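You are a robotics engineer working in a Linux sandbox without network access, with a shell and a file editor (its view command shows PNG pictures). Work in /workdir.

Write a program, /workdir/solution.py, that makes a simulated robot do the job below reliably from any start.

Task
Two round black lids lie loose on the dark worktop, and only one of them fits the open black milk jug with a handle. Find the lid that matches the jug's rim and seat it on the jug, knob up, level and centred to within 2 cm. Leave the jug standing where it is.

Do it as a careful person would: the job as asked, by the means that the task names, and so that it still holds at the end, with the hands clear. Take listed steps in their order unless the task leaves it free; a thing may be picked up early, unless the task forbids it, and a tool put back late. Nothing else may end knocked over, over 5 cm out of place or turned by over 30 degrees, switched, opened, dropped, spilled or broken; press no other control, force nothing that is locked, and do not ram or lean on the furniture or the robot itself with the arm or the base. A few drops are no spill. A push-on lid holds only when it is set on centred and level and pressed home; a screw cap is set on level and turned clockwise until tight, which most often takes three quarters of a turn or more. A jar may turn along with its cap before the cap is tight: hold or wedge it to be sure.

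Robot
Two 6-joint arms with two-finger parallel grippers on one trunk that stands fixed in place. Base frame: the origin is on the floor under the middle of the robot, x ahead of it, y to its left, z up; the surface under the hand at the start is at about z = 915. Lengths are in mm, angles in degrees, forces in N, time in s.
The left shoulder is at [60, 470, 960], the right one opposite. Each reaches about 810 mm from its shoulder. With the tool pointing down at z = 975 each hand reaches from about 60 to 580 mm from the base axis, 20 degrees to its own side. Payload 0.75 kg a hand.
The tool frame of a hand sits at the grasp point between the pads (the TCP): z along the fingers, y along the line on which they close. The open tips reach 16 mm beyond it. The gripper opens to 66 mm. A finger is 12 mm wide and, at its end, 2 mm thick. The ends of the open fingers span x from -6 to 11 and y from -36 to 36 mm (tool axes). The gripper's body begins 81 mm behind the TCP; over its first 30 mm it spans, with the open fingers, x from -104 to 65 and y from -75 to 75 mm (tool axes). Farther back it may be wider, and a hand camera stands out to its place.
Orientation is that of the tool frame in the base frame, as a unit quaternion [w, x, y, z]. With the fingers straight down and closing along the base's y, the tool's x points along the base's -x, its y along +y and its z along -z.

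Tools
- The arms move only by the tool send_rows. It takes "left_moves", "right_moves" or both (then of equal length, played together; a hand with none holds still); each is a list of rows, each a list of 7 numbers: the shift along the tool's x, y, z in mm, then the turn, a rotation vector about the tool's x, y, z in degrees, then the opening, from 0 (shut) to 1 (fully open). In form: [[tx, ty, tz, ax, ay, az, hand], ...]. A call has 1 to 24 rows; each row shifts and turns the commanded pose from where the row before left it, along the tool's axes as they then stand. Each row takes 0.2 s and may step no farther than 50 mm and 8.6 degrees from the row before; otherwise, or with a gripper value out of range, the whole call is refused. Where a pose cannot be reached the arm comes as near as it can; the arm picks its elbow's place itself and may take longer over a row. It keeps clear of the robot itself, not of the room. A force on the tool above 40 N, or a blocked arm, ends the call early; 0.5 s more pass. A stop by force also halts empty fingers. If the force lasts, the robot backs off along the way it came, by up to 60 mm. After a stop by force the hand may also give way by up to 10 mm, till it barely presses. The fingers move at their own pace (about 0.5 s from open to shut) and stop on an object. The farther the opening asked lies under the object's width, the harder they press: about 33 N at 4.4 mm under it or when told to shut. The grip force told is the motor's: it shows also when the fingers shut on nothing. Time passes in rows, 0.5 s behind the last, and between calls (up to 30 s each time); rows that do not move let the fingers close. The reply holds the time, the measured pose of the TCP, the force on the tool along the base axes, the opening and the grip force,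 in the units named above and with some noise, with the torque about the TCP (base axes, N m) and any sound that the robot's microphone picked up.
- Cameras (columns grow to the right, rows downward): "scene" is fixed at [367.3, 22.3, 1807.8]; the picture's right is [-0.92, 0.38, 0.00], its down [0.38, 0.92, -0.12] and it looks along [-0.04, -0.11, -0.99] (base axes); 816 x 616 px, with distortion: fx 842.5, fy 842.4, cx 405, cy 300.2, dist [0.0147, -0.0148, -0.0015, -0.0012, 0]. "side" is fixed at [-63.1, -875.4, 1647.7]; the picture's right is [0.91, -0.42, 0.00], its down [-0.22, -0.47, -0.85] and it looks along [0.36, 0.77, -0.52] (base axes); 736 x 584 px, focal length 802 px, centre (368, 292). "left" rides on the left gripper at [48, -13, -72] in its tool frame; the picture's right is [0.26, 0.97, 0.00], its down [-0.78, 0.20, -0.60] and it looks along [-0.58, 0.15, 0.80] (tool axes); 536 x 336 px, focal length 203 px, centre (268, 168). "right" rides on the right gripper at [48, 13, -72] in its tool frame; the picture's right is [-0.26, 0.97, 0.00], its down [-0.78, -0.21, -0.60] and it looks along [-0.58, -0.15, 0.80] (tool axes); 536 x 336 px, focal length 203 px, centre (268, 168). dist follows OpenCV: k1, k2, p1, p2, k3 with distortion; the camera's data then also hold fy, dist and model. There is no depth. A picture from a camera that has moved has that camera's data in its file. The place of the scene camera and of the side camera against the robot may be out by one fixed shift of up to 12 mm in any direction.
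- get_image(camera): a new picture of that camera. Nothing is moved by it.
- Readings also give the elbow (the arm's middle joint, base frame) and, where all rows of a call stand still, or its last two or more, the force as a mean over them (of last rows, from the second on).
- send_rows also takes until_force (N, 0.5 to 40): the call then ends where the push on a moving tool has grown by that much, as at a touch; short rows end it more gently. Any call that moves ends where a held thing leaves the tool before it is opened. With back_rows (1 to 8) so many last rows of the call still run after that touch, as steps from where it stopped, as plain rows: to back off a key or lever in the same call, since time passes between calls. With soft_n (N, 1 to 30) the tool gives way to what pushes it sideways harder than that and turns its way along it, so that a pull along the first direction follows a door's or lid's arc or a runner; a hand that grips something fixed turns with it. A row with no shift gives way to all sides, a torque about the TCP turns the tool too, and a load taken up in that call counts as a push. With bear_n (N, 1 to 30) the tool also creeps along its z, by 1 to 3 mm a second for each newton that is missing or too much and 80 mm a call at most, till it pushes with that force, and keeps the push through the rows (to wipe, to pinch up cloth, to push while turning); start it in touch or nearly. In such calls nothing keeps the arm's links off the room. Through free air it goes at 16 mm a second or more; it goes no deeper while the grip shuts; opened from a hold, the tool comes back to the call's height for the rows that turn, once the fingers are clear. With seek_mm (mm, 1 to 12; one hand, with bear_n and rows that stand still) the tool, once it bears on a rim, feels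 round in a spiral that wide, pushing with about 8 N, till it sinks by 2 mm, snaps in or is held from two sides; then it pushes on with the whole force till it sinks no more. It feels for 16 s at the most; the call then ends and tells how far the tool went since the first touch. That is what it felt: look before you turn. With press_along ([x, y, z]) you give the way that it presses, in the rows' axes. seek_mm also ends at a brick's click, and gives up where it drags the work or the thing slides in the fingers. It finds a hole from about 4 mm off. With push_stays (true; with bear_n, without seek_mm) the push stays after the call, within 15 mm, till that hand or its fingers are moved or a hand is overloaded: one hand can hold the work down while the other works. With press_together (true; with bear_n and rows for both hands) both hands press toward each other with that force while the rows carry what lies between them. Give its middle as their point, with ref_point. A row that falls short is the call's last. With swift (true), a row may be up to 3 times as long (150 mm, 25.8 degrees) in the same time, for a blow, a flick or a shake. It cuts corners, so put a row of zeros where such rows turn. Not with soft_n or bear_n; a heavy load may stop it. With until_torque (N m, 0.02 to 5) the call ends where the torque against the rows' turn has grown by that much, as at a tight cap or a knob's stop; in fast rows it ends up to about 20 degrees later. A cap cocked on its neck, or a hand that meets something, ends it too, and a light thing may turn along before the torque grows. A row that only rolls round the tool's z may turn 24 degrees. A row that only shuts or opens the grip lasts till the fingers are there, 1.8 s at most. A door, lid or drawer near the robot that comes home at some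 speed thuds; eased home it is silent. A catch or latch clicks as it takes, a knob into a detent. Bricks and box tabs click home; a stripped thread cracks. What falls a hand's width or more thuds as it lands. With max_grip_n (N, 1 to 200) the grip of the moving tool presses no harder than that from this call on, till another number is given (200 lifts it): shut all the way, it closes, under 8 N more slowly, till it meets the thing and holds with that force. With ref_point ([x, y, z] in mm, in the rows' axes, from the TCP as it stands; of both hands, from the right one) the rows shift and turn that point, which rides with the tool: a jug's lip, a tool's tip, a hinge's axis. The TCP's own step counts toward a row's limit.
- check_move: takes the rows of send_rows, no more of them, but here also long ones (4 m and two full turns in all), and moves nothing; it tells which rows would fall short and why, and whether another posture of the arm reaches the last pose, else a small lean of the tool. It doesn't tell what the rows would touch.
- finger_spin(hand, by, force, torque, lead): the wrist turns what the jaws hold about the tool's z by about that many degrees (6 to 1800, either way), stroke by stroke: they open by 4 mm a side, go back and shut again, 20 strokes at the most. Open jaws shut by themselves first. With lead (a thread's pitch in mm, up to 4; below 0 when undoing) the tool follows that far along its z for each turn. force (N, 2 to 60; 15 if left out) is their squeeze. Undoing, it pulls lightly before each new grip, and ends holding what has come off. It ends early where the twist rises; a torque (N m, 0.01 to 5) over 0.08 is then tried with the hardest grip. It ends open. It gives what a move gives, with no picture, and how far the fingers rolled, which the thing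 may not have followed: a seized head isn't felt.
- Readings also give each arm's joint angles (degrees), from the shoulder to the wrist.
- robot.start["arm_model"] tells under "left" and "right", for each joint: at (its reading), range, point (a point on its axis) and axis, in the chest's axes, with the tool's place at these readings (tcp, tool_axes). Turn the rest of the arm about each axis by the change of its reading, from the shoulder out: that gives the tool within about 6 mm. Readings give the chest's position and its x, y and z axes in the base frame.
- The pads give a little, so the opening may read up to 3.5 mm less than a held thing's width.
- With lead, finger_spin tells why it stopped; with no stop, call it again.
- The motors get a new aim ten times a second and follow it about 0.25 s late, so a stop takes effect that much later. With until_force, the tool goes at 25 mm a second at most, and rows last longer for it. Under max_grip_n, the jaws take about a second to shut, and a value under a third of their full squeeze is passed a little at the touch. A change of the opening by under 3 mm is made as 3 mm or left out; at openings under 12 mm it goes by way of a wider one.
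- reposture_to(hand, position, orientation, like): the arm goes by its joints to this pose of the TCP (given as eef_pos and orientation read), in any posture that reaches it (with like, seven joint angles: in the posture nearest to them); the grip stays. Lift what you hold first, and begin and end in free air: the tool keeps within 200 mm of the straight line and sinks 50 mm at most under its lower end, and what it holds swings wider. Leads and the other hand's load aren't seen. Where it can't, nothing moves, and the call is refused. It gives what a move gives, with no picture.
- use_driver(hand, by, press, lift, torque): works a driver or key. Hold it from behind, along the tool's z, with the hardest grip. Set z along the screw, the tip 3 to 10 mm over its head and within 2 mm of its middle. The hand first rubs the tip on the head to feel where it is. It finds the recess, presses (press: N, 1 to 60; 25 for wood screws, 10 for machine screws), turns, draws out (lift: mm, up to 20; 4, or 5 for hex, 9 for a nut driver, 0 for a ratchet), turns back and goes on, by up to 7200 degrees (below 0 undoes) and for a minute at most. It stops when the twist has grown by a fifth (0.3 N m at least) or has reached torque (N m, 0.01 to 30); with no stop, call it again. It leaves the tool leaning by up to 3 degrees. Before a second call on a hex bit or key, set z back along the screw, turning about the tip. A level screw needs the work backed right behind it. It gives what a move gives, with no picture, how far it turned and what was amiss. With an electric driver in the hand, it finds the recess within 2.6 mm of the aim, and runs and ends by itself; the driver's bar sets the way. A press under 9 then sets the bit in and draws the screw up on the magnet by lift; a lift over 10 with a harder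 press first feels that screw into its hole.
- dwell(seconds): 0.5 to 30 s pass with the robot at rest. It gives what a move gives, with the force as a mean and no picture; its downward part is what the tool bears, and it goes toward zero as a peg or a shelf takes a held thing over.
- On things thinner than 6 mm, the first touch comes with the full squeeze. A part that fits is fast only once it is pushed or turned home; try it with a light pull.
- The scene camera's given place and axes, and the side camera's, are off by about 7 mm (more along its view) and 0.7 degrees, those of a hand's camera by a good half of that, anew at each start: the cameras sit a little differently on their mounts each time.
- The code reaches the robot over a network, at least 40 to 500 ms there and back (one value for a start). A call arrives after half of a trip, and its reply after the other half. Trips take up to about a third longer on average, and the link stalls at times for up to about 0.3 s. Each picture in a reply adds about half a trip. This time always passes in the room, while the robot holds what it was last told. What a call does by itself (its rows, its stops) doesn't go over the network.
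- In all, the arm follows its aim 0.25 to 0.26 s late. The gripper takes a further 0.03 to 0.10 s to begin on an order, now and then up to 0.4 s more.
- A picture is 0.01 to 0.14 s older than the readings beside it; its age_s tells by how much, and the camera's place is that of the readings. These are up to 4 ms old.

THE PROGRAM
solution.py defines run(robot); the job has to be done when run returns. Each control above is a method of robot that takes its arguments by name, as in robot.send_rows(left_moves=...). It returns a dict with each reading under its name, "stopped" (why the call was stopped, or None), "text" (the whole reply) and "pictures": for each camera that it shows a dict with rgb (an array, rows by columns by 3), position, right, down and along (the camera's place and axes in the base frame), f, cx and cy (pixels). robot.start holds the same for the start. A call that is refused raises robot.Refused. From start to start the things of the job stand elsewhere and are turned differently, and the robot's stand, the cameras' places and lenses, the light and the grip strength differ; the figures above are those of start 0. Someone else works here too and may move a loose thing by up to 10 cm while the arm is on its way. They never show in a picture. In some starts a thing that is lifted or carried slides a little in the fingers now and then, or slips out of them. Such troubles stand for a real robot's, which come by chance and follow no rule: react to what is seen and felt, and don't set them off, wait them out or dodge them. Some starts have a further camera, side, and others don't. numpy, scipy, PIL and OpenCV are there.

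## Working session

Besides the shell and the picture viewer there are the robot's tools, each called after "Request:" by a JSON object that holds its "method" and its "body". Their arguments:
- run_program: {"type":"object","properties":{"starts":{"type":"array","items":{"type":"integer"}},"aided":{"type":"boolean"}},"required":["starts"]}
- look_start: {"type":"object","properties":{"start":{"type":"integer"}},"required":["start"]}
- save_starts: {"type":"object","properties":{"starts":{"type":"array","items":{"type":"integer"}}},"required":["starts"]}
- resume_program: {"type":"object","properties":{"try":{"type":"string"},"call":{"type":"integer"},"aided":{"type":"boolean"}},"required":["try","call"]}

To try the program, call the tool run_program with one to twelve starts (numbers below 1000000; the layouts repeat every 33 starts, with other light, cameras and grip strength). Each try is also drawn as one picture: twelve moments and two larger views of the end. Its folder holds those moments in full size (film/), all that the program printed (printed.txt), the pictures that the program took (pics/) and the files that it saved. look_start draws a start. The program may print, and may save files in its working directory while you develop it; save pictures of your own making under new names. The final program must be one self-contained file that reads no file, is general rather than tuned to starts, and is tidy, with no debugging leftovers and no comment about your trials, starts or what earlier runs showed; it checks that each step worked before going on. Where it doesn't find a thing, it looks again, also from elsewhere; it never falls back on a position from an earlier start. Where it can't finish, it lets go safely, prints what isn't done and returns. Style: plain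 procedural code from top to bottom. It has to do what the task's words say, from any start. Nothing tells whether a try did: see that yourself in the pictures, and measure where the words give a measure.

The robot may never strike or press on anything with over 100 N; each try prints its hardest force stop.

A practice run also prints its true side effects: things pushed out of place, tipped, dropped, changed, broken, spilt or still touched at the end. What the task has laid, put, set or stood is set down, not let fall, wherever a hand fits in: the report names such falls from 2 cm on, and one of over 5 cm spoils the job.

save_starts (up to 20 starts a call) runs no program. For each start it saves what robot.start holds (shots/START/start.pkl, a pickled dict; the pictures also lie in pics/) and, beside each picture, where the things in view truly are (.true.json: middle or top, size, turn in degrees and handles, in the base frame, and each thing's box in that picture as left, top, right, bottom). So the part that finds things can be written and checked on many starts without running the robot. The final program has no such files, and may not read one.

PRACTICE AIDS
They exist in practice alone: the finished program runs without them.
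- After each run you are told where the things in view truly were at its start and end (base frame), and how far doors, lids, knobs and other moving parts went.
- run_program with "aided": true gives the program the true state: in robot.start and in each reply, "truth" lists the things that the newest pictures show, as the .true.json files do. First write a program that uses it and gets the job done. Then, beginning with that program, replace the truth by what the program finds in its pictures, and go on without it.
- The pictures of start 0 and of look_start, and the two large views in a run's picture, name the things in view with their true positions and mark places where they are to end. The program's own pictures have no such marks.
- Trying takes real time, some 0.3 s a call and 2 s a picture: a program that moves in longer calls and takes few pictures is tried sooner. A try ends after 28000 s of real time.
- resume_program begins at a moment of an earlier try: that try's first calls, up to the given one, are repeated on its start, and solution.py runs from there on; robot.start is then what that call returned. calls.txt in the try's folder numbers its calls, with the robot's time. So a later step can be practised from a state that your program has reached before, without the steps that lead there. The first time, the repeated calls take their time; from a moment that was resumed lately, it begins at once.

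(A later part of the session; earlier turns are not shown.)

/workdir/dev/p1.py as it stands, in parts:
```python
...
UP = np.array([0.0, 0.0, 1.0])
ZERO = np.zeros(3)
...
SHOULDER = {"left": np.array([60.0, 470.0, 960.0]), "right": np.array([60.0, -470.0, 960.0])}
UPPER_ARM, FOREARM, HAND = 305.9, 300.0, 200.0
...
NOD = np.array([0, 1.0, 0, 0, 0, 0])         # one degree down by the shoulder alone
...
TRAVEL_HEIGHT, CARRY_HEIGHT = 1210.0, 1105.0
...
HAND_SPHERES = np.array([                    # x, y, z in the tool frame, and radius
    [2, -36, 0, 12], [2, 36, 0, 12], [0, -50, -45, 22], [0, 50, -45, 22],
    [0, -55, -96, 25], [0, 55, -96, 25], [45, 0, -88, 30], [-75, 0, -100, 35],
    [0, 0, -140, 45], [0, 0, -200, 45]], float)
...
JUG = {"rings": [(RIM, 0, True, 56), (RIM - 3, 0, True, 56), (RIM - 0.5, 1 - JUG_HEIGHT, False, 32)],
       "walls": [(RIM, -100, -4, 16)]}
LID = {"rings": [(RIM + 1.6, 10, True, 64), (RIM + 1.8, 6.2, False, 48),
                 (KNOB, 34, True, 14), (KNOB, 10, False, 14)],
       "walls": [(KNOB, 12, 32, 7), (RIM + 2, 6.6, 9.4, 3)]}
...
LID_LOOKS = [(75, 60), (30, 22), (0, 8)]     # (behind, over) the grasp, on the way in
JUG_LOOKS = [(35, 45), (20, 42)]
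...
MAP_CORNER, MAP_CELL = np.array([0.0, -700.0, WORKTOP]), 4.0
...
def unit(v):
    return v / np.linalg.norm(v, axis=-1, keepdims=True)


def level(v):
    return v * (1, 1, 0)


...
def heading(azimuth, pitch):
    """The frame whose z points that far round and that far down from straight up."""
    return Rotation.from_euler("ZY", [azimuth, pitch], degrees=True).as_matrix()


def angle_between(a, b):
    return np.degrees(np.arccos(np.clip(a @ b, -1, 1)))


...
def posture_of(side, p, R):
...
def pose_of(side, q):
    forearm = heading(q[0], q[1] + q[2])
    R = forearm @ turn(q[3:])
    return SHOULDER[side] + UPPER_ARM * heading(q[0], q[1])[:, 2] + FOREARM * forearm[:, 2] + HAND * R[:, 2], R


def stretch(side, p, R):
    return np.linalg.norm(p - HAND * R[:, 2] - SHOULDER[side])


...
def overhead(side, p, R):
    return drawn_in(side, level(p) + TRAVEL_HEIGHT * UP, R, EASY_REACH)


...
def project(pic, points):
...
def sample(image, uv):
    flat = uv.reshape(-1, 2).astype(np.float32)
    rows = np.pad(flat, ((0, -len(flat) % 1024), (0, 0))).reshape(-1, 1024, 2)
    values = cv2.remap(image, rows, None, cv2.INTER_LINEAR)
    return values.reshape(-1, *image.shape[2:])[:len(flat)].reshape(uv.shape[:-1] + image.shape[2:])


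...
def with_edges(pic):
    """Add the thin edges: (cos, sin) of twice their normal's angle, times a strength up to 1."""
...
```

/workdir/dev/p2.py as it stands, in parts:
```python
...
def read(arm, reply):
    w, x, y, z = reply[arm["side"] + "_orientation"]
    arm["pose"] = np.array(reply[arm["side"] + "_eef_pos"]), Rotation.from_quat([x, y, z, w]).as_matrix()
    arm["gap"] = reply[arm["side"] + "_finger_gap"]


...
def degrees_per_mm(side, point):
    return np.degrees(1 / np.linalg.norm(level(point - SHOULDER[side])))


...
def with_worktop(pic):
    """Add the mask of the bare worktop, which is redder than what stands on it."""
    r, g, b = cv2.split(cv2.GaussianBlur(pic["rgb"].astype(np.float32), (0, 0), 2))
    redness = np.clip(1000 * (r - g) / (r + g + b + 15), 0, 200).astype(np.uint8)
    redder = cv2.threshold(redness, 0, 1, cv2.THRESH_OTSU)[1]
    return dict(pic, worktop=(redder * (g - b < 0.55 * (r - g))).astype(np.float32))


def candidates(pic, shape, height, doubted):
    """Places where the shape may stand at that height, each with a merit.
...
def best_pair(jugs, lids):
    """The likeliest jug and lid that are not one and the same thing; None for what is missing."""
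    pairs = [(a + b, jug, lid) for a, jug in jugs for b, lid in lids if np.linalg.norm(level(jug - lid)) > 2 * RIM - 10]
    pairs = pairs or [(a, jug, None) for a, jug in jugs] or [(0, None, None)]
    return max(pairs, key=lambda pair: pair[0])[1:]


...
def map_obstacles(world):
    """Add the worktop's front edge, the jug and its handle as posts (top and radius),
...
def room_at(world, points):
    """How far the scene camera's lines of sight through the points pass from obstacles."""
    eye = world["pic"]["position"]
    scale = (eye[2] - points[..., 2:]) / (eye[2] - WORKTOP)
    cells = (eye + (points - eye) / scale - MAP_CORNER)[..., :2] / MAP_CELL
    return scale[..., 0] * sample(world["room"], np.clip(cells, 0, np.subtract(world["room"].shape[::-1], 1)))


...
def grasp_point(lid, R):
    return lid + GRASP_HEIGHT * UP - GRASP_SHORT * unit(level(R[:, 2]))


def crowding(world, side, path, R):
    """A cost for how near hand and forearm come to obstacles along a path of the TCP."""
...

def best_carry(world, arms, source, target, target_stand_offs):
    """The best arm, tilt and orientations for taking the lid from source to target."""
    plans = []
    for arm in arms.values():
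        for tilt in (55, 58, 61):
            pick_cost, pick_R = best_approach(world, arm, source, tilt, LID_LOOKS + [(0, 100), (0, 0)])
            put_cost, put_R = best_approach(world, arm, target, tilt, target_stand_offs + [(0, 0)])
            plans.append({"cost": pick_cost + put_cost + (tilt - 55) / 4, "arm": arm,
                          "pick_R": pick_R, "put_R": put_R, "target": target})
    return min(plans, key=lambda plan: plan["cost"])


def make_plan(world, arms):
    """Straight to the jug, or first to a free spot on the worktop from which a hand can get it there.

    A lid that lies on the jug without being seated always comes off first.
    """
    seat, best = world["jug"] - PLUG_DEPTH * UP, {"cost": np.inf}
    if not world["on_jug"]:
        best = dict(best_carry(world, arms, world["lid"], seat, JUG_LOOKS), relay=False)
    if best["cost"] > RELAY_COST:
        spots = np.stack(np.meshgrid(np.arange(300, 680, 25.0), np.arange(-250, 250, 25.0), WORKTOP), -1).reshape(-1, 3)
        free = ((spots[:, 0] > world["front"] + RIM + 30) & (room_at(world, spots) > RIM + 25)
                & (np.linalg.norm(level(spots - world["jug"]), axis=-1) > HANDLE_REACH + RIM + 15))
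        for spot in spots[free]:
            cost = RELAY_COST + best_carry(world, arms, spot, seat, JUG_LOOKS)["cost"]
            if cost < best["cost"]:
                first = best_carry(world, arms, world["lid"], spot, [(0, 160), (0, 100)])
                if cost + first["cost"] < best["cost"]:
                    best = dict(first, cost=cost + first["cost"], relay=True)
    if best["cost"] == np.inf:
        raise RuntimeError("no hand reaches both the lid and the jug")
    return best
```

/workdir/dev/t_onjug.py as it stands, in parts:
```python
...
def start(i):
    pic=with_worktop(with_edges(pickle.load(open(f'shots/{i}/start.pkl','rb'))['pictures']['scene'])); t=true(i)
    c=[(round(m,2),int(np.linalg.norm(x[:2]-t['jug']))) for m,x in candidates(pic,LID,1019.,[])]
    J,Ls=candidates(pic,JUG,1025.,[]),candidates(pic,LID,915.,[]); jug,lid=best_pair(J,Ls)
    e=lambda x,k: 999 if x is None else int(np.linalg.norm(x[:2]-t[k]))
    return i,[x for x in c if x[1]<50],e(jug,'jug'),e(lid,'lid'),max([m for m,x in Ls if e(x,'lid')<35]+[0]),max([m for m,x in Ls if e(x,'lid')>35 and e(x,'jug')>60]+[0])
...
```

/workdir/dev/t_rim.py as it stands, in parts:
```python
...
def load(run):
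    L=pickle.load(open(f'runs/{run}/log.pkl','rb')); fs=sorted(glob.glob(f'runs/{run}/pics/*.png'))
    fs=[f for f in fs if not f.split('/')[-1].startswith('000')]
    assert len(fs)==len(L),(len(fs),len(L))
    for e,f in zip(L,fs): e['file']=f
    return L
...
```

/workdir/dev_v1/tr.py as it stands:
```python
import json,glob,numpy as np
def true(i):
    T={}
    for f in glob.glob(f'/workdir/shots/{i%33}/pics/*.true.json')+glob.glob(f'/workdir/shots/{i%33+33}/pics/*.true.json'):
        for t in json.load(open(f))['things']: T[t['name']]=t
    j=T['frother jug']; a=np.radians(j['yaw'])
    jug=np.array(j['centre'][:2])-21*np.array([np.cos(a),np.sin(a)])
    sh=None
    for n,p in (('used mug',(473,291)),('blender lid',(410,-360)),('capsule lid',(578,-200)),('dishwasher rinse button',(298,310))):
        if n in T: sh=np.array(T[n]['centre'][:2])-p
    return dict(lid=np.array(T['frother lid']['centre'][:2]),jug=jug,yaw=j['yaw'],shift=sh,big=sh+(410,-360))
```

View /tmp/a.png

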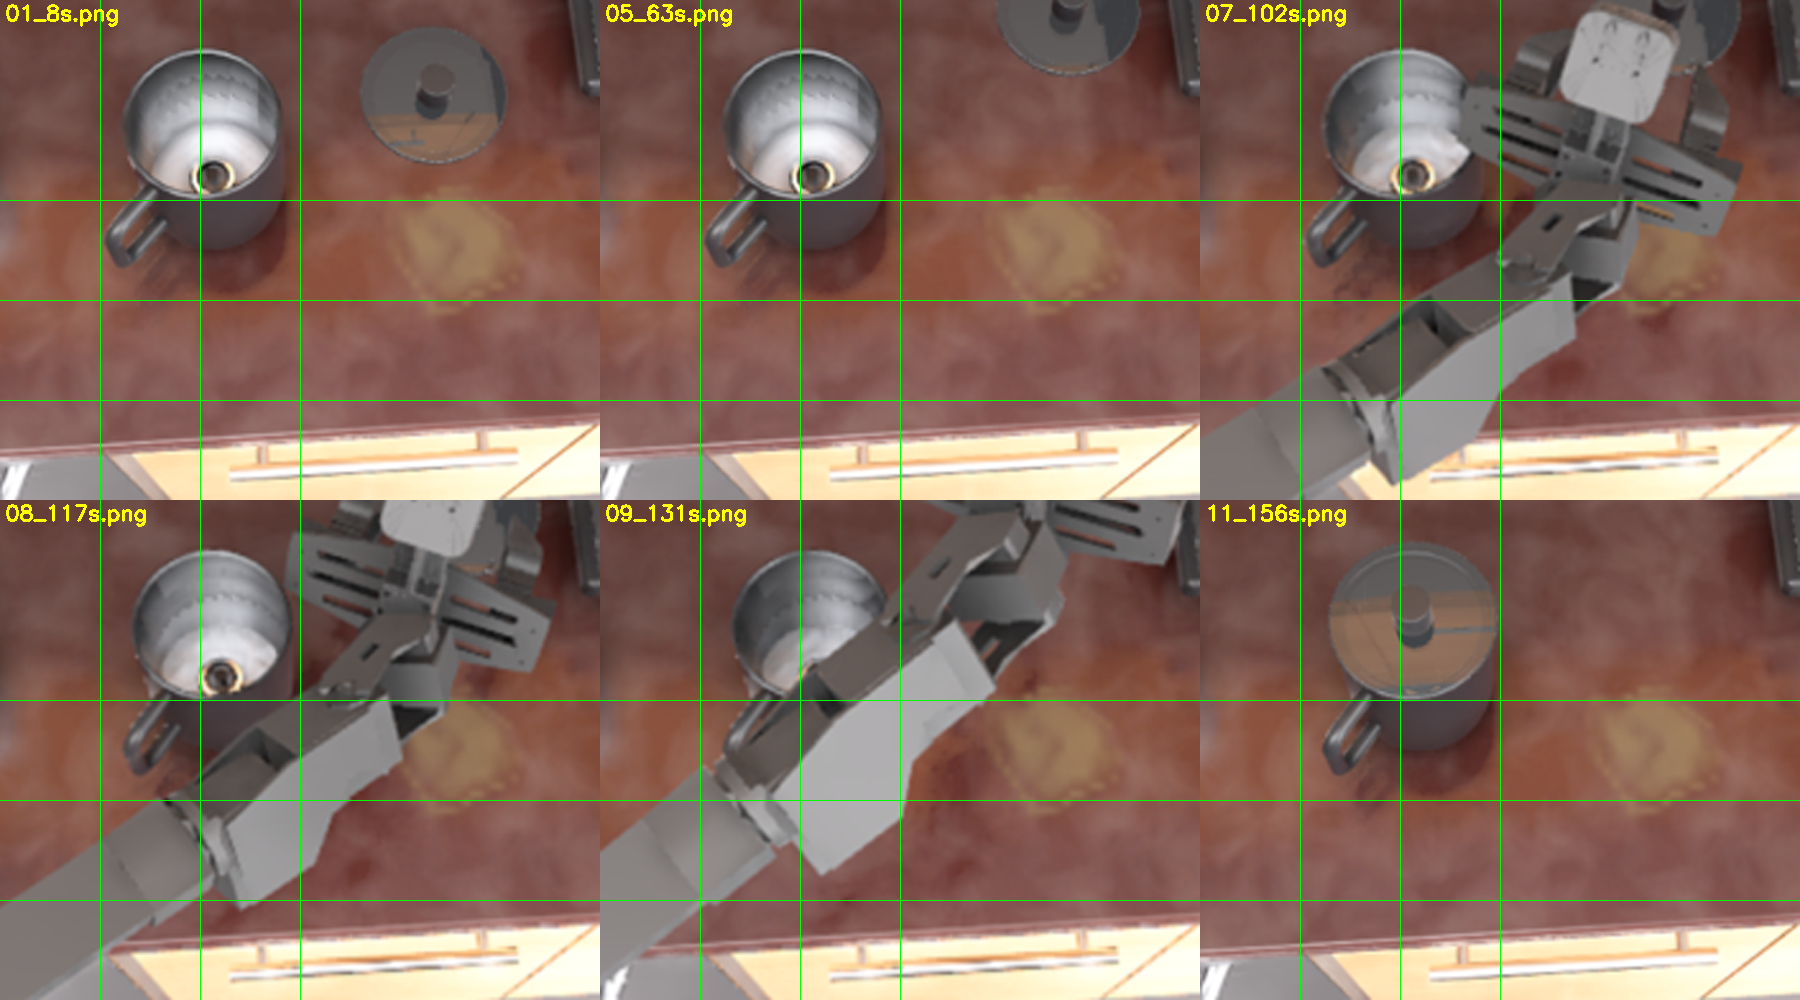

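```bash
cd /workdir; cat runs/026_start120/pics/037_scene.json; echo; cat runs/026_start120/pics/057_left.json; echo; cat dev/t_plan3.py
```

```text
{"position": [159.9, 53.4, 1750.4], "right": [-0.0549, -0.9985, 0.0], "down": [-0.9436, 0.0519, -0.3269], "along": [0.3264, -0.018, -0.945], "f": 842.5, "cx": 405.0, "cy": 300.2, "fy": 842.4, "dist": [0.0147, -0.0148, -0.0015, -0.0012, 0], "model": "radial", "age_s": 0.057}
{"position": [404.7, -5.5, 1001.4], "right": [0.2843, 0.9293, -0.2355], "down": [-0.0404, 0.257, 0.9656], "along": [0.9579, -0.2649, 0.1106], "f": 202.7, "cx": 268.0, "cy": 168.0, "age_s": 0.036}
import sys,os,pickle,time; sys.path.insert(0,'dev')
exec(open('dev/p1.py').read()+open('dev/p2.py').read())
from tr import true
from multiprocessing import Pool
def boxd(c,lo,hi): return np.linalg.norm(np.maximum(np.maximum(lo-c,c-hi),0),axis=-1)
def clear(t,side,poses,jug=True,lid=False):
    C=[]
    for p,R in poses:
        q=posture_of(side,p,R); f=-HAND*R[:,2]-np.outer([70,140],heading(q[0],q[1]+q[2])[:,2])
        C.append(p+np.vstack([HAND_SPHERES[:,:3]@R.T,f]))
    c=np.array(C); r=np.r_[HAND_SPHERES[:,3],35,35]; sh=np.r_[t['shift'],0]
    m=min((boxd(c,sh+[524,-260,915],sh+[830,-140,1147])-r).min(),(boxd(c,sh+[490,-260,915],sh+[830,-140,945])-r).min())
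    def cyl(xy,R_,top): return (np.hypot(np.maximum(np.linalg.norm(c[...,:2]-xy,axis=-1)-R_,0),np.maximum(c[...,2]-top,0))-r).min()
    a=np.radians(t['yaw'])
    j=min(cyl(t['jug'],45,1025),cyl(t['jug']+72*np.array([np.cos(a),np.sin(a)]),15,1015)) if jug else 99
    return round(min(m,99)),round(min(j,99))
def line(side,a,b): return [pose_of(side,q) for q in np.linspace(posture_of(side,*a),posture_of(side,*b),12)]
def job(k):
    i,rep=k
    s=pickle.load(open(f'shots/{i}/start.pkl','rb')); pic=with_worktop(with_edges(s['pictures']['scene']))
    jug,lid=best_pair(candidates(pic,JUG,1025.,[]),candidates(pic,LID,915.,[])); t=true(i)
    if lid is None or np.linalg.norm(lid[:2]-t['lid'])>35: return [f'{i} no lid']
    sh=np.r_[t['jug'],1025]-jug; w=dict(pic=dict(pic,position=pic['position']+sh),jug=jug+sh,lid=lid+sh); map_obstacles(w); out=[]; rng=np.random.default_rng(i)
    arms={s:dict(side=s,offset=ZERO,tilt=np.eye(3)) for s in SHOULDER}; a=np.radians(t['yaw'])
    for n in range(rep):
        while n:
            b=rng.uniform(0,7); w['lid']=lid+sh+rng.uniform(50,100)*np.array([np.cos(b),np.sin(b),0]); S=np.r_[t['shift'],0]
            if (boxd(w['lid'],S+[490,-260,915],S+[830,-140,945])>55 and np.linalg.norm(w['lid'][:2]-t['jug'])>105 and np.linalg.norm(w['lid'][:2]-t['jug']-72*np.array([np.cos(a),np.sin(a)]))>70 and w['lid'][0]>335+S[0]): break
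        t0=time.time()
        try: p=make_plan(w,arms)
        except RuntimeError as e: out.append(f"{i}.{n} {w['lid'][:2].round()} {e}"); continue
        dt=time.time()-t0; side=p['arm']['side']; R=p['pick_R']; g=grasp_point(w['lid'],R); so=lambda g,R,b,r:(g-b*unit(level(R[:,2]))+r*UP,R)
        looks=[so(g,R,*x) for x in LID_LOOKS+[(0,0)]]; park=(np.array([180,.85*SHOULDER[side][1],1180]),heading(0,180)); over=(overhead(side,*looks[0]),R)
        up=pose_of(side,posture_of(side,g,R)-NOD*(CARRY_HEIGHT-g[2])*degrees_per_mm(side,g))
        c1=clear(t,side,line(side,park,over)+line(side,over,looks[0])+looks+line(side,(g,R),up))
        R2=p['put_R']; g2=grasp_point(p['target'],R2); l2=so(g2,R2,0,160) if p['relay'] else so(g2,R2,*JUG_LOOKS[0])
        up2=pose_of(side,posture_of(side,g2,R2)-NOD*(CARRY_HEIGHT-g2[2])*degrees_per_mm(side,g2)); o2=(overhead(side,*up2),up2[1])
        carry=line(side,up,l2); low=min(x[0][2] for x in carry); front=min(x[0][0] for x in carry)-285-t['shift'][0]
        c2=clear(t,side,carry+line(side,l2,(g2,R2))+line(side,up2,o2)+line(side,o2,park),p['relay'])
        def desc(x,R):
            q=posture_of(side,grasp_point(x,R),R); return f"sw {(np.degrees(np.arctan2(R[1,2],R[0,2]))-np.degrees(np.arctan2(*(x-SHOULDER[side])[1::-1]))):.0f} el {q[2]:.0f}"
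        out.append((min(*c1,*c2),p['relay'],low,front,dt,f"{i}.{n} {w['lid'][:2].round()} {side} t {180-angle_between(R[:,2],UP):.0f} cost {p['cost']:.1f} {'RELAY'+str(p['target'][:2]) if p['relay'] else ''} pick {desc(w['lid'],R)} {c1} put {desc(p['target'],R2)} {c2}"))
    return out
if __name__=='__main__':
    with Pool(2) as p: R=sum(p.map(job,[(i,int(sys.argv[1])) for i in list(range(33))+[35,37]]),[])
    for r in R:
        if isinstance(r,str): print(r)
        elif r[0]<12 or (len(sys.argv)>2 and '.0 [' in r[5][:6]): print(r[5])
    R=[r for r in R if not isinstance(r,str)]
    print(len(R),'relays',sum(r[1] for r in R),'lowest',min(r[2] for r in R),'front',min(r[3] for r in R),'time',max(r[4] for r in R))
```

```bash
cd /workdir; mkdir -p dev_v3 && cp dev/p1.py dev/p2.py dev/p3.py dev/final.py dev_v3/; sh dev/build.sh
```

```text
828 dev/final.py
```

Request:
{"method": "run_program", "body": {"starts": [120], "aided": true}}

```text
start 120: the program ran to its end; ended at 80 s after 42 calls; force stops 0; side effects: none; picture: runs/027_start120/film.png
truly, at the start (base frame, mm): frother lid middle [496.0, -45.0, 932.0], turned 95.0 degrees; frother jug middle [432.0, 112.0, 970.0], turned 137.0 degrees; frother whisk middle [447.0, 98.0, 929.0], turned to 0.0 degrees (shut 0.0, open 360.0); used mug middle [473.0, 291.0, 961.0], turned 40.0 degrees; capsule lid middle [578.0, -200.0, 1147.0], turned to -0.0 degrees (shut 0.0, open 100.0); blender lid middle [410.0, -360.0, 934.0], turned 0.0 degrees; frother button middle [623.0, 55.0, 935.0], slid to -0.0 (shut 0.0, open 2.0); short coffee button middle [680.0, -174.0, 1142.0], slid to -0.0 (shut 0.0, open 2.0); capsule coffee machine middle [658.0, -200.0, 1027.0], turned -90.0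 degrees; long coffee button middle [680.0, -226.0, 1142.0], slid to -0.0 (shut 0.0, open 2.0); used plate middle [520.0, 500.0, 927.0], turned 40.0 degrees
truly, at the end (base frame, mm): frother lid middle [448.0, 98.0, 1036.0], turned 144.0 degrees; frother jug middle [432.0, 112.0, 970.0], turned 137.0 degrees; blender lid middle [410.0, -360.0, 934.0], turned 0.0 degrees; used mug middle [473.0, 291.0, 961.0], turned 40.0 degrees; used plate middle [520.0, 500.0, 927.0], turned 40.0 degrees
truly, parts that move: frother whisk turns from 0 (shut) to 360 (open) degrees: 0 at the start, 0 to 0 on the way, 0 at the end; capsule lid turns from 0 (shut) to 100 (open) degrees: -0 at the start, -0 to -0 on the way, -0 at the end; frother button slides from 0 (shut) to 2 (open) mm: -0 at the start, -0 to -0 on the way, -0 at the end; short coffee button slides from 0 (shut) to 2 (open) mm: -0 at the start, -0 to -0 on the way, -0 at the end; long coffee button slides from 0 (shut) to 2 (open) mm: -0 at the start, -0 to -0 on the way, -0 at the end
plan right t 55 cost 6.7  az -8 el 56 -> az 43 el 47
lined up 4 calls h 11.9 miss [0.9 0.2] tilt 0.0 0.38 0.53 slid 1 vs sighted [-0.  -0.3 -0.4] 0.47
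depth 36 2.7 tilt 2.2 (1037.0, 1)
depth 38 5.4 tilt 0.3 (1036.0, 0)
The lid is seated on the jug.
time 79.9 calls 42 pics 12 stops 0
```

```bash
cd /workdir; sh dev/build.sh clean; cat > dev/t_120.py <<'E'
import sys,json
exec(open('/workdir/dev/p1.py').read()+open('/workdir/dev/p2.py').read())
np.set_printoptions(precision=1, suppress=True, linewidth=200)
def loadpic(b):
    pic={k:(np.array(v) if isinstance(v,list) else v) for k,v in json.load(open(b+'.json')).items()}
    pic['rgb']=cv2.imread(b+'.png')[:,:,::-1].copy(); return pic
pic=with_worktop(with_edges(loadpic('/workdir/runs/026_start120/pics/037_scene')))
jug,lid=best_pair(candidates(pic,JUG,1025.,[]),candidates(pic,LID,915.,[])); print(jug,lid)
w=dict(pic=pic,jug=jug,lid=lid,on_jug=False); map_obstacles(w)
arms={s:dict(side=s,offset=ZERO,tilt=np.eye(3)) for s in SHOULDER}
p=make_plan(w,arms); print(p['arm']['side'],p['cost'],p['relay'],p['target'],np.degrees(np.arctan2(p['pick_R'][1,2],p['pick_R'][0,2])),180-angle_between(p['pick_R'][:,2],UP))
for side in SHOULDER:
    toward=lid-SHOULDER[side]
    for swing in range(-56,57,8):
        az=np.degrees(np.arctan2(toward[1],toward[0]))+swing; R=heading(az,125); g=grasp_point(lid,R)
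        path=np.array([g-b*unit(level(R[:,2]))+r*UP for b,r in LID_LOOKS+[(0,100),(0,0)]]); path=np.vstack([path[::-1],np.linspace(path[0],overhead(side,path[0],R),5)[1:]])
        c=path[:,None]+HAND_SPHERES[:,:3]@R.T; off=c-jug
        room=np.hypot(np.maximum(np.linalg.norm(level(off),axis=-1)-45,0),np.maximum(off[...,2],0))-HAND_SPHERES[:,3]
        r2=np.where(c[...,2]-HAND_SPHERES[:,3]<1180,room_at(w,c)-HAND_SPHERES[:,3],99)
        print(side,swing,f'az {az:.0f} stretch {stretch(side,g,R):.0f} crowd {crowding(w,side,path,R):.1f} jug {room.min():.0f} (sphere {room.min(0).argmin()}, pt {room.min(1).argmin()}) other {r2.min():.0f}')
E
python3 dev/t_120.py
```

```text
828 dev/final.py
[ 434.6   98.9 1025. ] [542.1 -69.6 915. ]
left 18.05881134281083 False [ 434.6   98.9 1019. ] -24.22019456381078 61.00000000000003
left -56 az -104 stretch 652 crowd 52.8 jug 24 (sphere 4, pt 3) other -104
left -48 az -96 stretch 631 crowd 53.7 jug 12 (sphere 4, pt 3) other -101
left -40 az -88 stretch 613 crowd 56.6 jug 6 (sphere 4, pt 3) other -84
left -32 az -80 stretch 596 crowd 61.4 jug -0 (sphere 8, pt 3) other -68
left -24 az -72 stretch 583 crowd 69.9 jug -22 (sphere 6, pt 4) other -74
left -16 az -64 stretch 573 crowd 73.0 jug -30 (sphere 6, pt 4) other -68
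left -8 az -56 stretch 566 crowd 66.4 jug -30 (sphere 6, pt 4) other -54
left 0 az -48 stretch 564 crowd 58.2 jug -30 (sphere 6, pt 4) other -40
left 8 az -40 stretch 566 crowd 37.8 jug -14 (sphere 6, pt 4) other -25
left 16 az -32 stretch 573 crowd 20.7 jug 5 (sphere 5, pt 3) other -20
left 24 az -24 stretch 583 crowd 15.5 jug 7 (sphere 5, pt 3) other -29
left 32 az -16 stretch 596 crowd 16.4 jug 15 (sphere 5, pt 3) other -31
left 40 az -8 stretch 613 crowd 18.5 jug 28 (sphere 5, pt 3) other -45
left 48 az -0 stretch 631 crowd 24.1 jug 40 (sphere 1, pt 5) other -58
left 56 az 8 stretch 652 crowd 31.0 jug 43 (sphere 1, pt 5) other -68
right -56 az -16 stretch 559 crowd 32.6 jug 15 (sphere 5, pt 3) other -33
right -48 az -8 stretch 538 crowd 34.3 jug 28 (sphere 5, pt 3) other -44
right -40 az -0 stretch 519 crowd 40.5 jug 43 (sphere 5, pt 3) other -58
right -32 az 8 stretch 502 crowd 45.2 jug 56 (sphere 5, pt 0) other -68
right -24 az 16 stretch 488 crowd 48.2 jug 69 (sphere 5, pt 0) other -72
right -16 az 24 stretch 478 crowd 58.6 jug 81 (sphere 3, pt 0) other -76
right -8 az 32 stretch 471 crowd 61.8 jug 88 (sphere 3, pt 0) other -86
right 0 az 40 stretch 469 crowd 65.0 jug 95 (sphere 3, pt 0) other -82
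right 8 az 48 stretch 471 crowd 68.1 jug 104 (sphere 3, pt 0) other -77
right 16 az 56 stretch 478 crowd 68.4 jug 112 (sphere 3, pt 0) other -85
right 24 az 64 stretch 488 crowd 68.4 jug 116 (sphere 1, pt 0) other -88
right 32 az 72 stretch 502 crowd 68.4 jug 120 (sphere 1, pt 0) other -100
right 40 az 80 stretch 519 crowd 68.4 jug 125 (sphere 1, pt 0) other -107
right 48 az 88 stretch 538 crowd 68.4 jug 129 (sphere 1, pt 0) other -111
right 56 az 96 stretch 559 crowd 68.4 jug 134 (sphere 1, pt 0) other -110
```

```bash
cd /workdir; cat > dev/t_cache.py <<'E'
import sys,pickle; sys.path.insert(0,'dev')
exec(open('dev/p1.py').read()+open('dev/p2.py').read())
from tr import true
from multiprocessing import Pool
def job(i):
    s=pickle.load(open(f'shots/{i}/start.pkl','rb')); pic=with_worktop(with_edges(s['pictures']['scene']))
    jug,lid=best_pair(candidates(pic,JUG,1025.,[]),candidates(pic,LID,915.,[])); t=true(i)
    if lid is None or np.linalg.norm(lid[:2]-t['lid'])>35: return None
    sh=np.r_[t['jug'],1025]-jug; w=dict(pic=dict(pic,position=pic['position']+sh),jug=jug+sh,lid=lid+sh,on_jug=False); map_obstacles(w)
    w['pic']={'position':w['pic']['position']}
    return i,w,t
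if __name__=='__main__':
    with Pool(2) as p: R=[r for r in p.map(job,list(range(33))+[35,37,54,61]) if r]
    pickle.dump(R,open('/tmp/worlds.pkl','wb')); print(len(R))
E
cat > dev/t_plan4.py <<'E'
import sys,os,pickle,time
exec(open('dev/p1.py').read()+open(sys.argv[1]).read())
from multiprocessing import Pool
TRUE=np.array([[2,-36,0,12],[2,36,0,12],[0,-50,-45,22],[0,50,-45,22],[45,0,-88,30],[-75,0,-100,35],[0,0,-140,45],[0,0,-200,45]]+[[x,y,z,8] for x in(-14,14) for y in(-68,-35,0,35,68) for z in(-88,-106)],float)
def boxd(c,lo,hi): return np.linalg.norm(np.maximum(np.maximum(lo-c,c-hi),0),axis=-1)
def clear(t,side,poses,jug=True):
    C=[]
    for p,R in poses:
        q=posture_of(side,p,R); f=-HAND*R[:,2]-np.outer([70,140],heading(q[0],q[1]+q[2])[:,2])
        C.append(p+np.vstack([TRUE[:,:3]@R.T,f]))
    c=np.array(C); r=np.r_[TRUE[:,3],35,35]; sh=np.r_[t['shift'],0]
    m=min((boxd(c,sh+[524,-260,915],sh+[830,-140,1147])-r).min(),(boxd(c,sh+[490,-260,915],sh+[830,-140,945])-r).min())
    def cyl(xy,R_,top): return (np.hypot(np.maximum(np.linalg.norm(c[...,:2]-xy,axis=-1)-R_,0),np.maximum(c[...,2]-top,0))-r).min()
    m=min(m,cyl(t['shift']+(473,291),50,1007))
    a=np.radians(t['yaw'])
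    j=min(cyl(t['jug'],45,1025),cyl(t['jug']+72*np.array([np.cos(a),np.sin(a)]),15,1015)) if jug else 99
    return round(min(m,99)),round(min(j,99))
def line(side,a,b): return [pose_of(side,q) for q in np.linspace(posture_of(side,*a),posture_of(side,*b),12)]
def job(k):
    (i,w,t),rep=k; lid=w['lid']; out=[]; rng=np.random.default_rng(i)
    arms={s:dict(side=s,offset=ZERO,tilt=np.eye(3)) for s in SHOULDER}; a=np.radians(t['yaw'])
    for n in range(rep):
        while n:
            b=rng.uniform(0,7); w['lid']=lid+rng.uniform(50,100)*np.array([np.cos(b),np.sin(b),0]); S=np.r_[t['shift'],0]
            if (boxd(w['lid'],S+[490,-260,915],S+[830,-140,945])>55 and np.linalg.norm(w['lid'][:2]-t['jug'])>105 and np.linalg.norm(w['lid'][:2]-t['jug']-72*np.array([np.cos(a),np.sin(a)]))>70 and w['lid'][0]>335+S[0]): break
        t0=time.time()
        try: p=make_plan(w,arms)
        except RuntimeError as e: out.append(f"{i}.{n} {w['lid'][:2].round()} {e}"); continue
        dt=time.time()-t0; side=p['arm']['side']; R=p['pick_R']; g=grasp_point(w['lid'],R); so=lambda g,R,b,r:(g-b*unit(level(R[:,2]))+r*UP,R)
        looks=[so(g,R,*x) for x in LID_LOOKS+[(0,0)]]; park=(np.array([160,.88*SHOULDER[side][1],1180]),heading(0,180)); over=(overhead(side,*looks[0]),R)
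        up=pose_of(side,posture_of(side,g,R)-NOD*(CARRY_HEIGHT-g[2])*degrees_per_mm(side,g))
        c1=clear(t,side,line(side,park,over)+line(side,over,looks[0])+line(side,looks[0],looks[1])+line(side,looks[1],looks[2])+looks+line(side,(g,R),up))
        R2=p['put_R']; g2=grasp_point(p['target'],R2); l2=so(g2,R2,0,160) if p['relay'] else so(g2,R2,*JUG_LOOKS[0])
        up2=pose_of(side,posture_of(side,g2,R2)-NOD*(CARRY_HEIGHT-g2[2])*degrees_per_mm(side,g2)); o2=(overhead(side,*up2),up2[1])
        carry=line(side,up,l2)
        c2=clear(t,side,carry+line(side,l2,(g2,R2))+line(side,up2,o2)+line(side,o2,park),p['relay'])
        def desc(x,R):
            q=posture_of(side,grasp_point(x,R),R); return f"sw {(np.degrees(np.arctan2(R[1,2],R[0,2]))-np.degrees(np.arctan2(*(x-SHOULDER[side])[1::-1]))):.0f} el {q[2]:.0f}"
        out.append((min(*c1,*c2),p['relay'],n,dt,round(180-angle_between(R[:,2],UP)),f"{i}.{n} {w['lid'][:2].round()} {side} t {180-angle_between(R[:,2],UP):.0f} cost {p['cost']:.1f} {'RELAY'+str(p['target'][:2]) if p['relay'] else ''} pick {desc(w['lid'],R)} {c1} put {desc(p['target'],R2)} {c2}"))
    return out
if __name__=='__main__':
    with Pool(2) as p: R=sum(p.map(job,[(x,int(sys.argv[2])) for x in pickle.load(open('/tmp/worlds.pkl','rb'))],1),[])
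    pickle.dump(R,open('/tmp/plan4_'+os.path.basename(sys.argv[1])+'.pkl','wb'))
    for r in R:
        if isinstance(r,str): print(r)
        elif r[0]<10: print(r[5])
    R=[r for r in R if not isinstance(r,str)]
    for name,S in (('unmoved',[r for r in R if r[2]==0]),('moved',[r for r in R if r[2]])):
        print(name,len(S),'relays',sum(r[1] for r in S),'steep',sum(r[4]<50 for r in S),'clear<0,5,10,15',[sum(r[0]<x for r in S) for x in (0,5,10,15)],'time',round(max(r[3] for r in S),1))
E
export OMP_NUM_THREADS=1; time python3 dev/t_cache.py; time python3 dev/t_plan4.py dev/p2.py 7
```

```text
37
21.2 [574. -11.] left t 61 cost 35.2  pick sw 48 el 8 (50, -3) put sw 24 el 91 (70, 99)
21.3 [545.  -8.] left t 58 cost 24.8  pick sw 48 el 29 (59, -8) put sw 24 el 89 (80, 99)
21.4 [579. -71.] left t 55 cost 42.4  pick sw 16 el 18 (25, 2) put sw 24 el 87 (39, 99)
21.5 [560. -20.] left t 61 cost 26.8  pick sw 48 el 16 (46, 1) put sw 24 el 91 (64, 99)
unmoved 37 relays 2 steep 0 clear<0,5,10,15 [0, 0, 0, 1] time 3.4
moved 222 relays 10 steep 0 clear<0,5,10,15 [2, 4, 4, 6] time 3.9
real	0m54.677s
user	1m35.607s
sys	0m9.078s

real	1m24.923s
user	2m45.012s
sys	0m0.088s
```

```bash
cd /workdir; python3 - <<'E'
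s=open('dev/p2.py').read()
s=s.replace('def best_carry(world, arms, source, target, target_stand_offs):','def best_carry(world, arms, source, target, target_stand_offs, tilts=(55, 58, 61)):')
s=s.replace('for tilt in (55, 58, 61):','for tilt in tilts:')
s=s.replace('(tilt - 55) / 4','max(tilt - 55, 0) / 4 + (tilt < 55)')
s=s.replace('spot, [(0, 160), (0, 100)])','spot, [(0, 160), (0, 100)], (35, 55, 61))')
open('/tmp/p2_steep.py','w').write(s)
open('/tmp/p2_steep25.py','w').write(s.replace('(35, 55, 61)','(25, 40, 55, 61)'))
E
export OMP_NUM_THREADS=1; time python3 dev/t_plan4.py /tmp/p2_steep.py 7;  time python3 dev/t_plan4.py /tmp/p2_steep25.py 7; python3 - <<'E'
import pickle
for f in ('p2.py','p2_steep.py','p2_steep25.py'):
    print(f)
    for r in pickle.load(open('/tmp/plan4_'+f+'.pkl','rb')):
        if r[5].startswith(('21.','54.')) or r[4]<50: print('  ',r[5])
E
```

```text
21.2 [574. -11.] left t 61 cost 35.2  pick sw 48 el 8 (50, -3) put sw 24 el 91 (70, 99)
21.3 [545.  -8.] left t 58 cost 24.8  pick sw 48 el 29 (59, -8) put sw 24 el 89 (80, 99)
21.4 [579. -71.] left t 55 cost 42.4  pick sw 16 el 18 (25, 2) put sw 24 el 87 (39, 99)
21.5 [560. -20.] left t 61 cost 26.8  pick sw 48 el 16 (46, 1) put sw 24 el 91 (64, 99)
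unmoved 37 relays 2 steep 0 clear<0,5,10,15 [0, 0, 0, 1] time 3.3
moved 222 relays 10 steep 0 clear<0,5,10,15 [2, 4, 4, 6] time 4.0
21.2 [574. -11.] left t 61 cost 35.2  pick sw 48 el 8 (50, -3) put sw 24 el 91 (70, 99)
21.3 [545.  -8.] left t 58 cost 24.8  pick sw 48 el 29 (59, -8) put sw 24 el 89 (80, 99)
21.4 [579. -71.] left t 55 cost 42.4  pick sw 16 el 18 (25, 2) put sw 24 el 87 (39, 99)
21.5 [560. -20.] left t 61 cost 26.8  pick sw 48 el 16 (46, 1) put sw 24 el 91 (64, 99)
unmoved 37 relays 2 steep 0 clear<0,5,10,15 [0, 0, 0, 1] time 3.6
moved 222 relays 10 steep 0 clear<0,5,10,15 [2, 4, 4, 6] time 4.6
p2.py
   21.0 [498. -45.] left t 61 cost 21.2  pick sw 48 el 35 (40, 22) put sw 24 el 91 (70, 99)
   21.1 [443. -36.] left t 61 cost 8.6  pick sw 56 el 45 (72, 30) put sw 24 el 91 (88, 99)
   21.2 [574. -11.] left t 61 cost 35.2  pick sw 48 el 8 (50, -3) put sw 24 el 91 (70, 99)
   21.3 [545.  -8.] left t 58 cost 24.8  pick sw 48 el 29 (59, -8) put sw 24 el 89 (80, 99)
   21.4 [579. -71.] left t 55 cost 42.4  pick sw 16 el 18 (25, 2) put sw 24 el 87 (39, 99)
   21.5 [560. -20.] left t 61 cost 26.8  pick sw 48 el 16 (46, 1) put sw 24 el 91 (64, 99)
   21.6 [415. -41.] left t 55 cost 3.5  pick sw 56 el 47 (89, 47) put sw 24 el 87 (90, 99)
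   54.0 [497. -47.] right t 55 cost 0.5  pick sw -24 el 78 (21, 45) put sw 0 el 46 (41, 99)
   54.1 [564.  -5.] right t 58 cost 2.8  pick sw -16 el 59 (17, 24) put sw 0 el 50 (17, 99)
   54.2 [557.  -5.] right t 58 cost 2.1  pick sw -16 el 61 (20, 24) put sw 0 el 50 (20, 99)
   54.3 [591. -27.] right t 61 cost 6.5  pick sw -32 el 48 (13, 22) put sw -0 el 54 (13, 99)
   54.4 [413. -62.] right t 55 cost 0.3  pick sw -16 el 99 (65, 88) put sw 0 el 46 (98, 99)
   54.5 [528.   3.] right t 55 cost 1.5  pick sw -8 el 66 (30, 15) put sw 0 el 46 (30, 99)
   54.6 [533. -11.] right t 55 cost 0.8  pick sw -16 el 65 (30, 21) put sw 0 el 46 (31, 99)
p2_steep.py
   21.0 [498. -45.] left t 61 cost 21.2  pick sw 48 el 35 (40, 22) put sw 24 el 91 (70, 99)
   21.1 [443. -36.] left t 61 cost 8.6  pick sw 56 el 45 (72, 30) put sw 24 el 91 (88, 99)
   21.2 [574. -11.] left t 61 cost 35.2  pick sw 48 el 8 (50, -3) put sw 24 el 91 (70, 99)
   21.3 [545.  -8.] left t 58 cost 24.8  pick sw 48 el 29 (59, -8) put sw 24 el 89 (80, 99)
   21.4 [579. -71.] left t 55 cost 42.4  pick sw 16 el 18 (25, 2) put sw 24 el 87 (39, 99)
   21.5 [560. -20.] left t 61 cost 26.8  pick sw 48 el 16 (46, 1) put sw 24 el 91 (64, 99)
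   21.6 [415. -41.] left t 55 cost 3.5  pick sw 56 el 47 (89, 47) put sw 24 el 87 (90, 99)
   54.0 [497. -47.] right t 55 cost 0.5  pick sw -24 el 78 (21, 45) put sw 0 el 46 (41, 99)
   54.1 [564.  -5.] right t 58 cost 2.8  pick sw -16 el 59 (17, 24) put sw 0 el 50 (17, 99)
   54.2 [557.  -5.] right t 58 cost 2.1  pick sw -16 el 61 (20, 24) put sw 0 el 50 (20, 99)
   54.3 [591. -27.] right t 61 cost 6.5  pick sw -32 el 48 (13, 22) put sw -0 el 54 (13, 99)
   54.4 [413. -62.] right t 55 cost 0.3  pick sw -16 el 99 (65, 88) put sw 0 el 46 (98, 99)
   54.5 [528.   3.] right t 55 cost 1.5  pick sw -8 el 66 (30, 15) put sw 0 el 46 (30, 99)
   54.6 [533. -11.] right t 55 cost 0.8  pick sw -16 el 65 (30, 21) put sw 0 el 46 (31, 99)
p2_steep25.py
   21.0 [498. -45.] left t 61 cost 21.2  pick sw 48 el 35 (40, 22) put sw 24 el 91 (70, 99)
   21.1 [443. -36.] left t 61 cost 8.6  pick sw 56 el 45 (72, 30) put sw 24 el 91 (88, 99)
   21.2 [574. -11.] left t 61 cost 35.2  pick sw 48 el 8 (50, -3) put sw 24 el 91 (70, 99)
   21.3 [545.  -8.] left t 58 cost 24.8  pick sw 48 el 29 (59, -8) put sw 24 el 89 (80, 99)
   21.4 [579. -71.] left t 55 cost 42.4  pick sw 16 el 18 (25, 2) put sw 24 el 87 (39, 99)
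   21.5 [560. -20.] left t 61 cost 26.8  pick sw 48 el 16 (46, 1) put sw 24 el 91 (64, 99)
   21.6 [415. -41.] left t 55 cost 3.5  pick sw 56 el 47 (89, 47) put sw 24 el 87 (90, 99)
   54.0 [497. -47.] right t 55 cost 0.5  pick sw -24 el 78 (21, 45) put sw 0 el 46 (41, 99)
   54.1 [564.  -5.] right t 58 cost 2.8  pick sw -16 el 59 (17, 24) put sw 0 el 50 (17, 99)
   54.2 [557.  -5.] right t 58 cost 2.1  pick sw -16 el 61 (20, 24) put sw 0 el 50 (20, 99)
   54.3 [591. -27.] right t 61 cost 6.5  pick sw -32 el 48 (13, 22) put sw -0 el 54 (13, 99)
   54.4 [413. -62.] right t 55 cost 0.3  pick sw -16 el 99 (65, 88) put sw 0 el 46 (98, 99)
   54.5 [528.   3.] right t 55 cost 1.5  pick sw -8 el 66 (30, 15) put sw 0 el 46 (30, 99)
   54.6 [533. -11.] right t 55 cost 0.8  pick sw -16 el 65 (30, 21) put sw 0 el 46 (31, 99)
real	1m26.383s
user	2m46.053s
sys	0m0.082s

real	1m36.184s
user	3m2.785s
sys	0m0.076s
```

```bash
cd /workdir; cat > dev/t_map.py <<'E'
import sys,json,pickle
exec(open('/workdir/dev/p1.py').read()+open(sys.argv[1]).read())
def loadpic(b):
    pic={k:(np.array(v) if isinstance(v,list) else v) for k,v in json.load(open(b+'.json')).items()}
    pic['rgb']=cv2.imread(b+'.png')[:,:,::-1].copy(); return pic
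ims=[]
for a in sys.argv[2:]:
    raw=pickle.load(open(f'shots/{a}/start.pkl','rb'))['pictures']['scene'] if a.isdigit() else loadpic(a)
    pic=with_worktop(with_edges(raw)); jug,lid=best_pair(candidates(pic,JUG,1025.,[]),candidates(pic,LID,915.,[]))
    w=dict(pic=pic,jug=jug,lid=lid,on_jug=False); map_obstacles(w)
    cells=MAP_CORNER+MAP_CELL*np.stack(np.meshgrid(np.arange(250),np.arange(350),0),-1)[:,:,0]
    im=sample(pic['rgb'][:,:,::-1].copy(),project(pic,cells)).copy()
    im[w['room']<0]=im[w['room']<0]*.55+np.array([0,110,0])
    im=cv2.resize(im.transpose(1,0,2)[::-1,::-1][20:215,50:300].copy(),None,fx=2.2,fy=2.2); cv2.putText(im,a[-28:]+str(pic['position'].round()),(5,18),0,.5,(0,255,255),1); ims.append(im)
while len(ims)%3: ims.append(ims[0]*0)
cv2.imwrite('/tmp/a.png',np.vstack([np.hstack(ims[j:j+3]) for j in range(0,len(ims),3)]))
E
python3 dev/t_map.py dev/p2.py 21 54 runs/026_start120/pics/037_scene runs/026_start121/pics/004_scene runs/026_start115/pics/004_scene runs/025_start108/pics/004_scene
```

```text
(no output)
```

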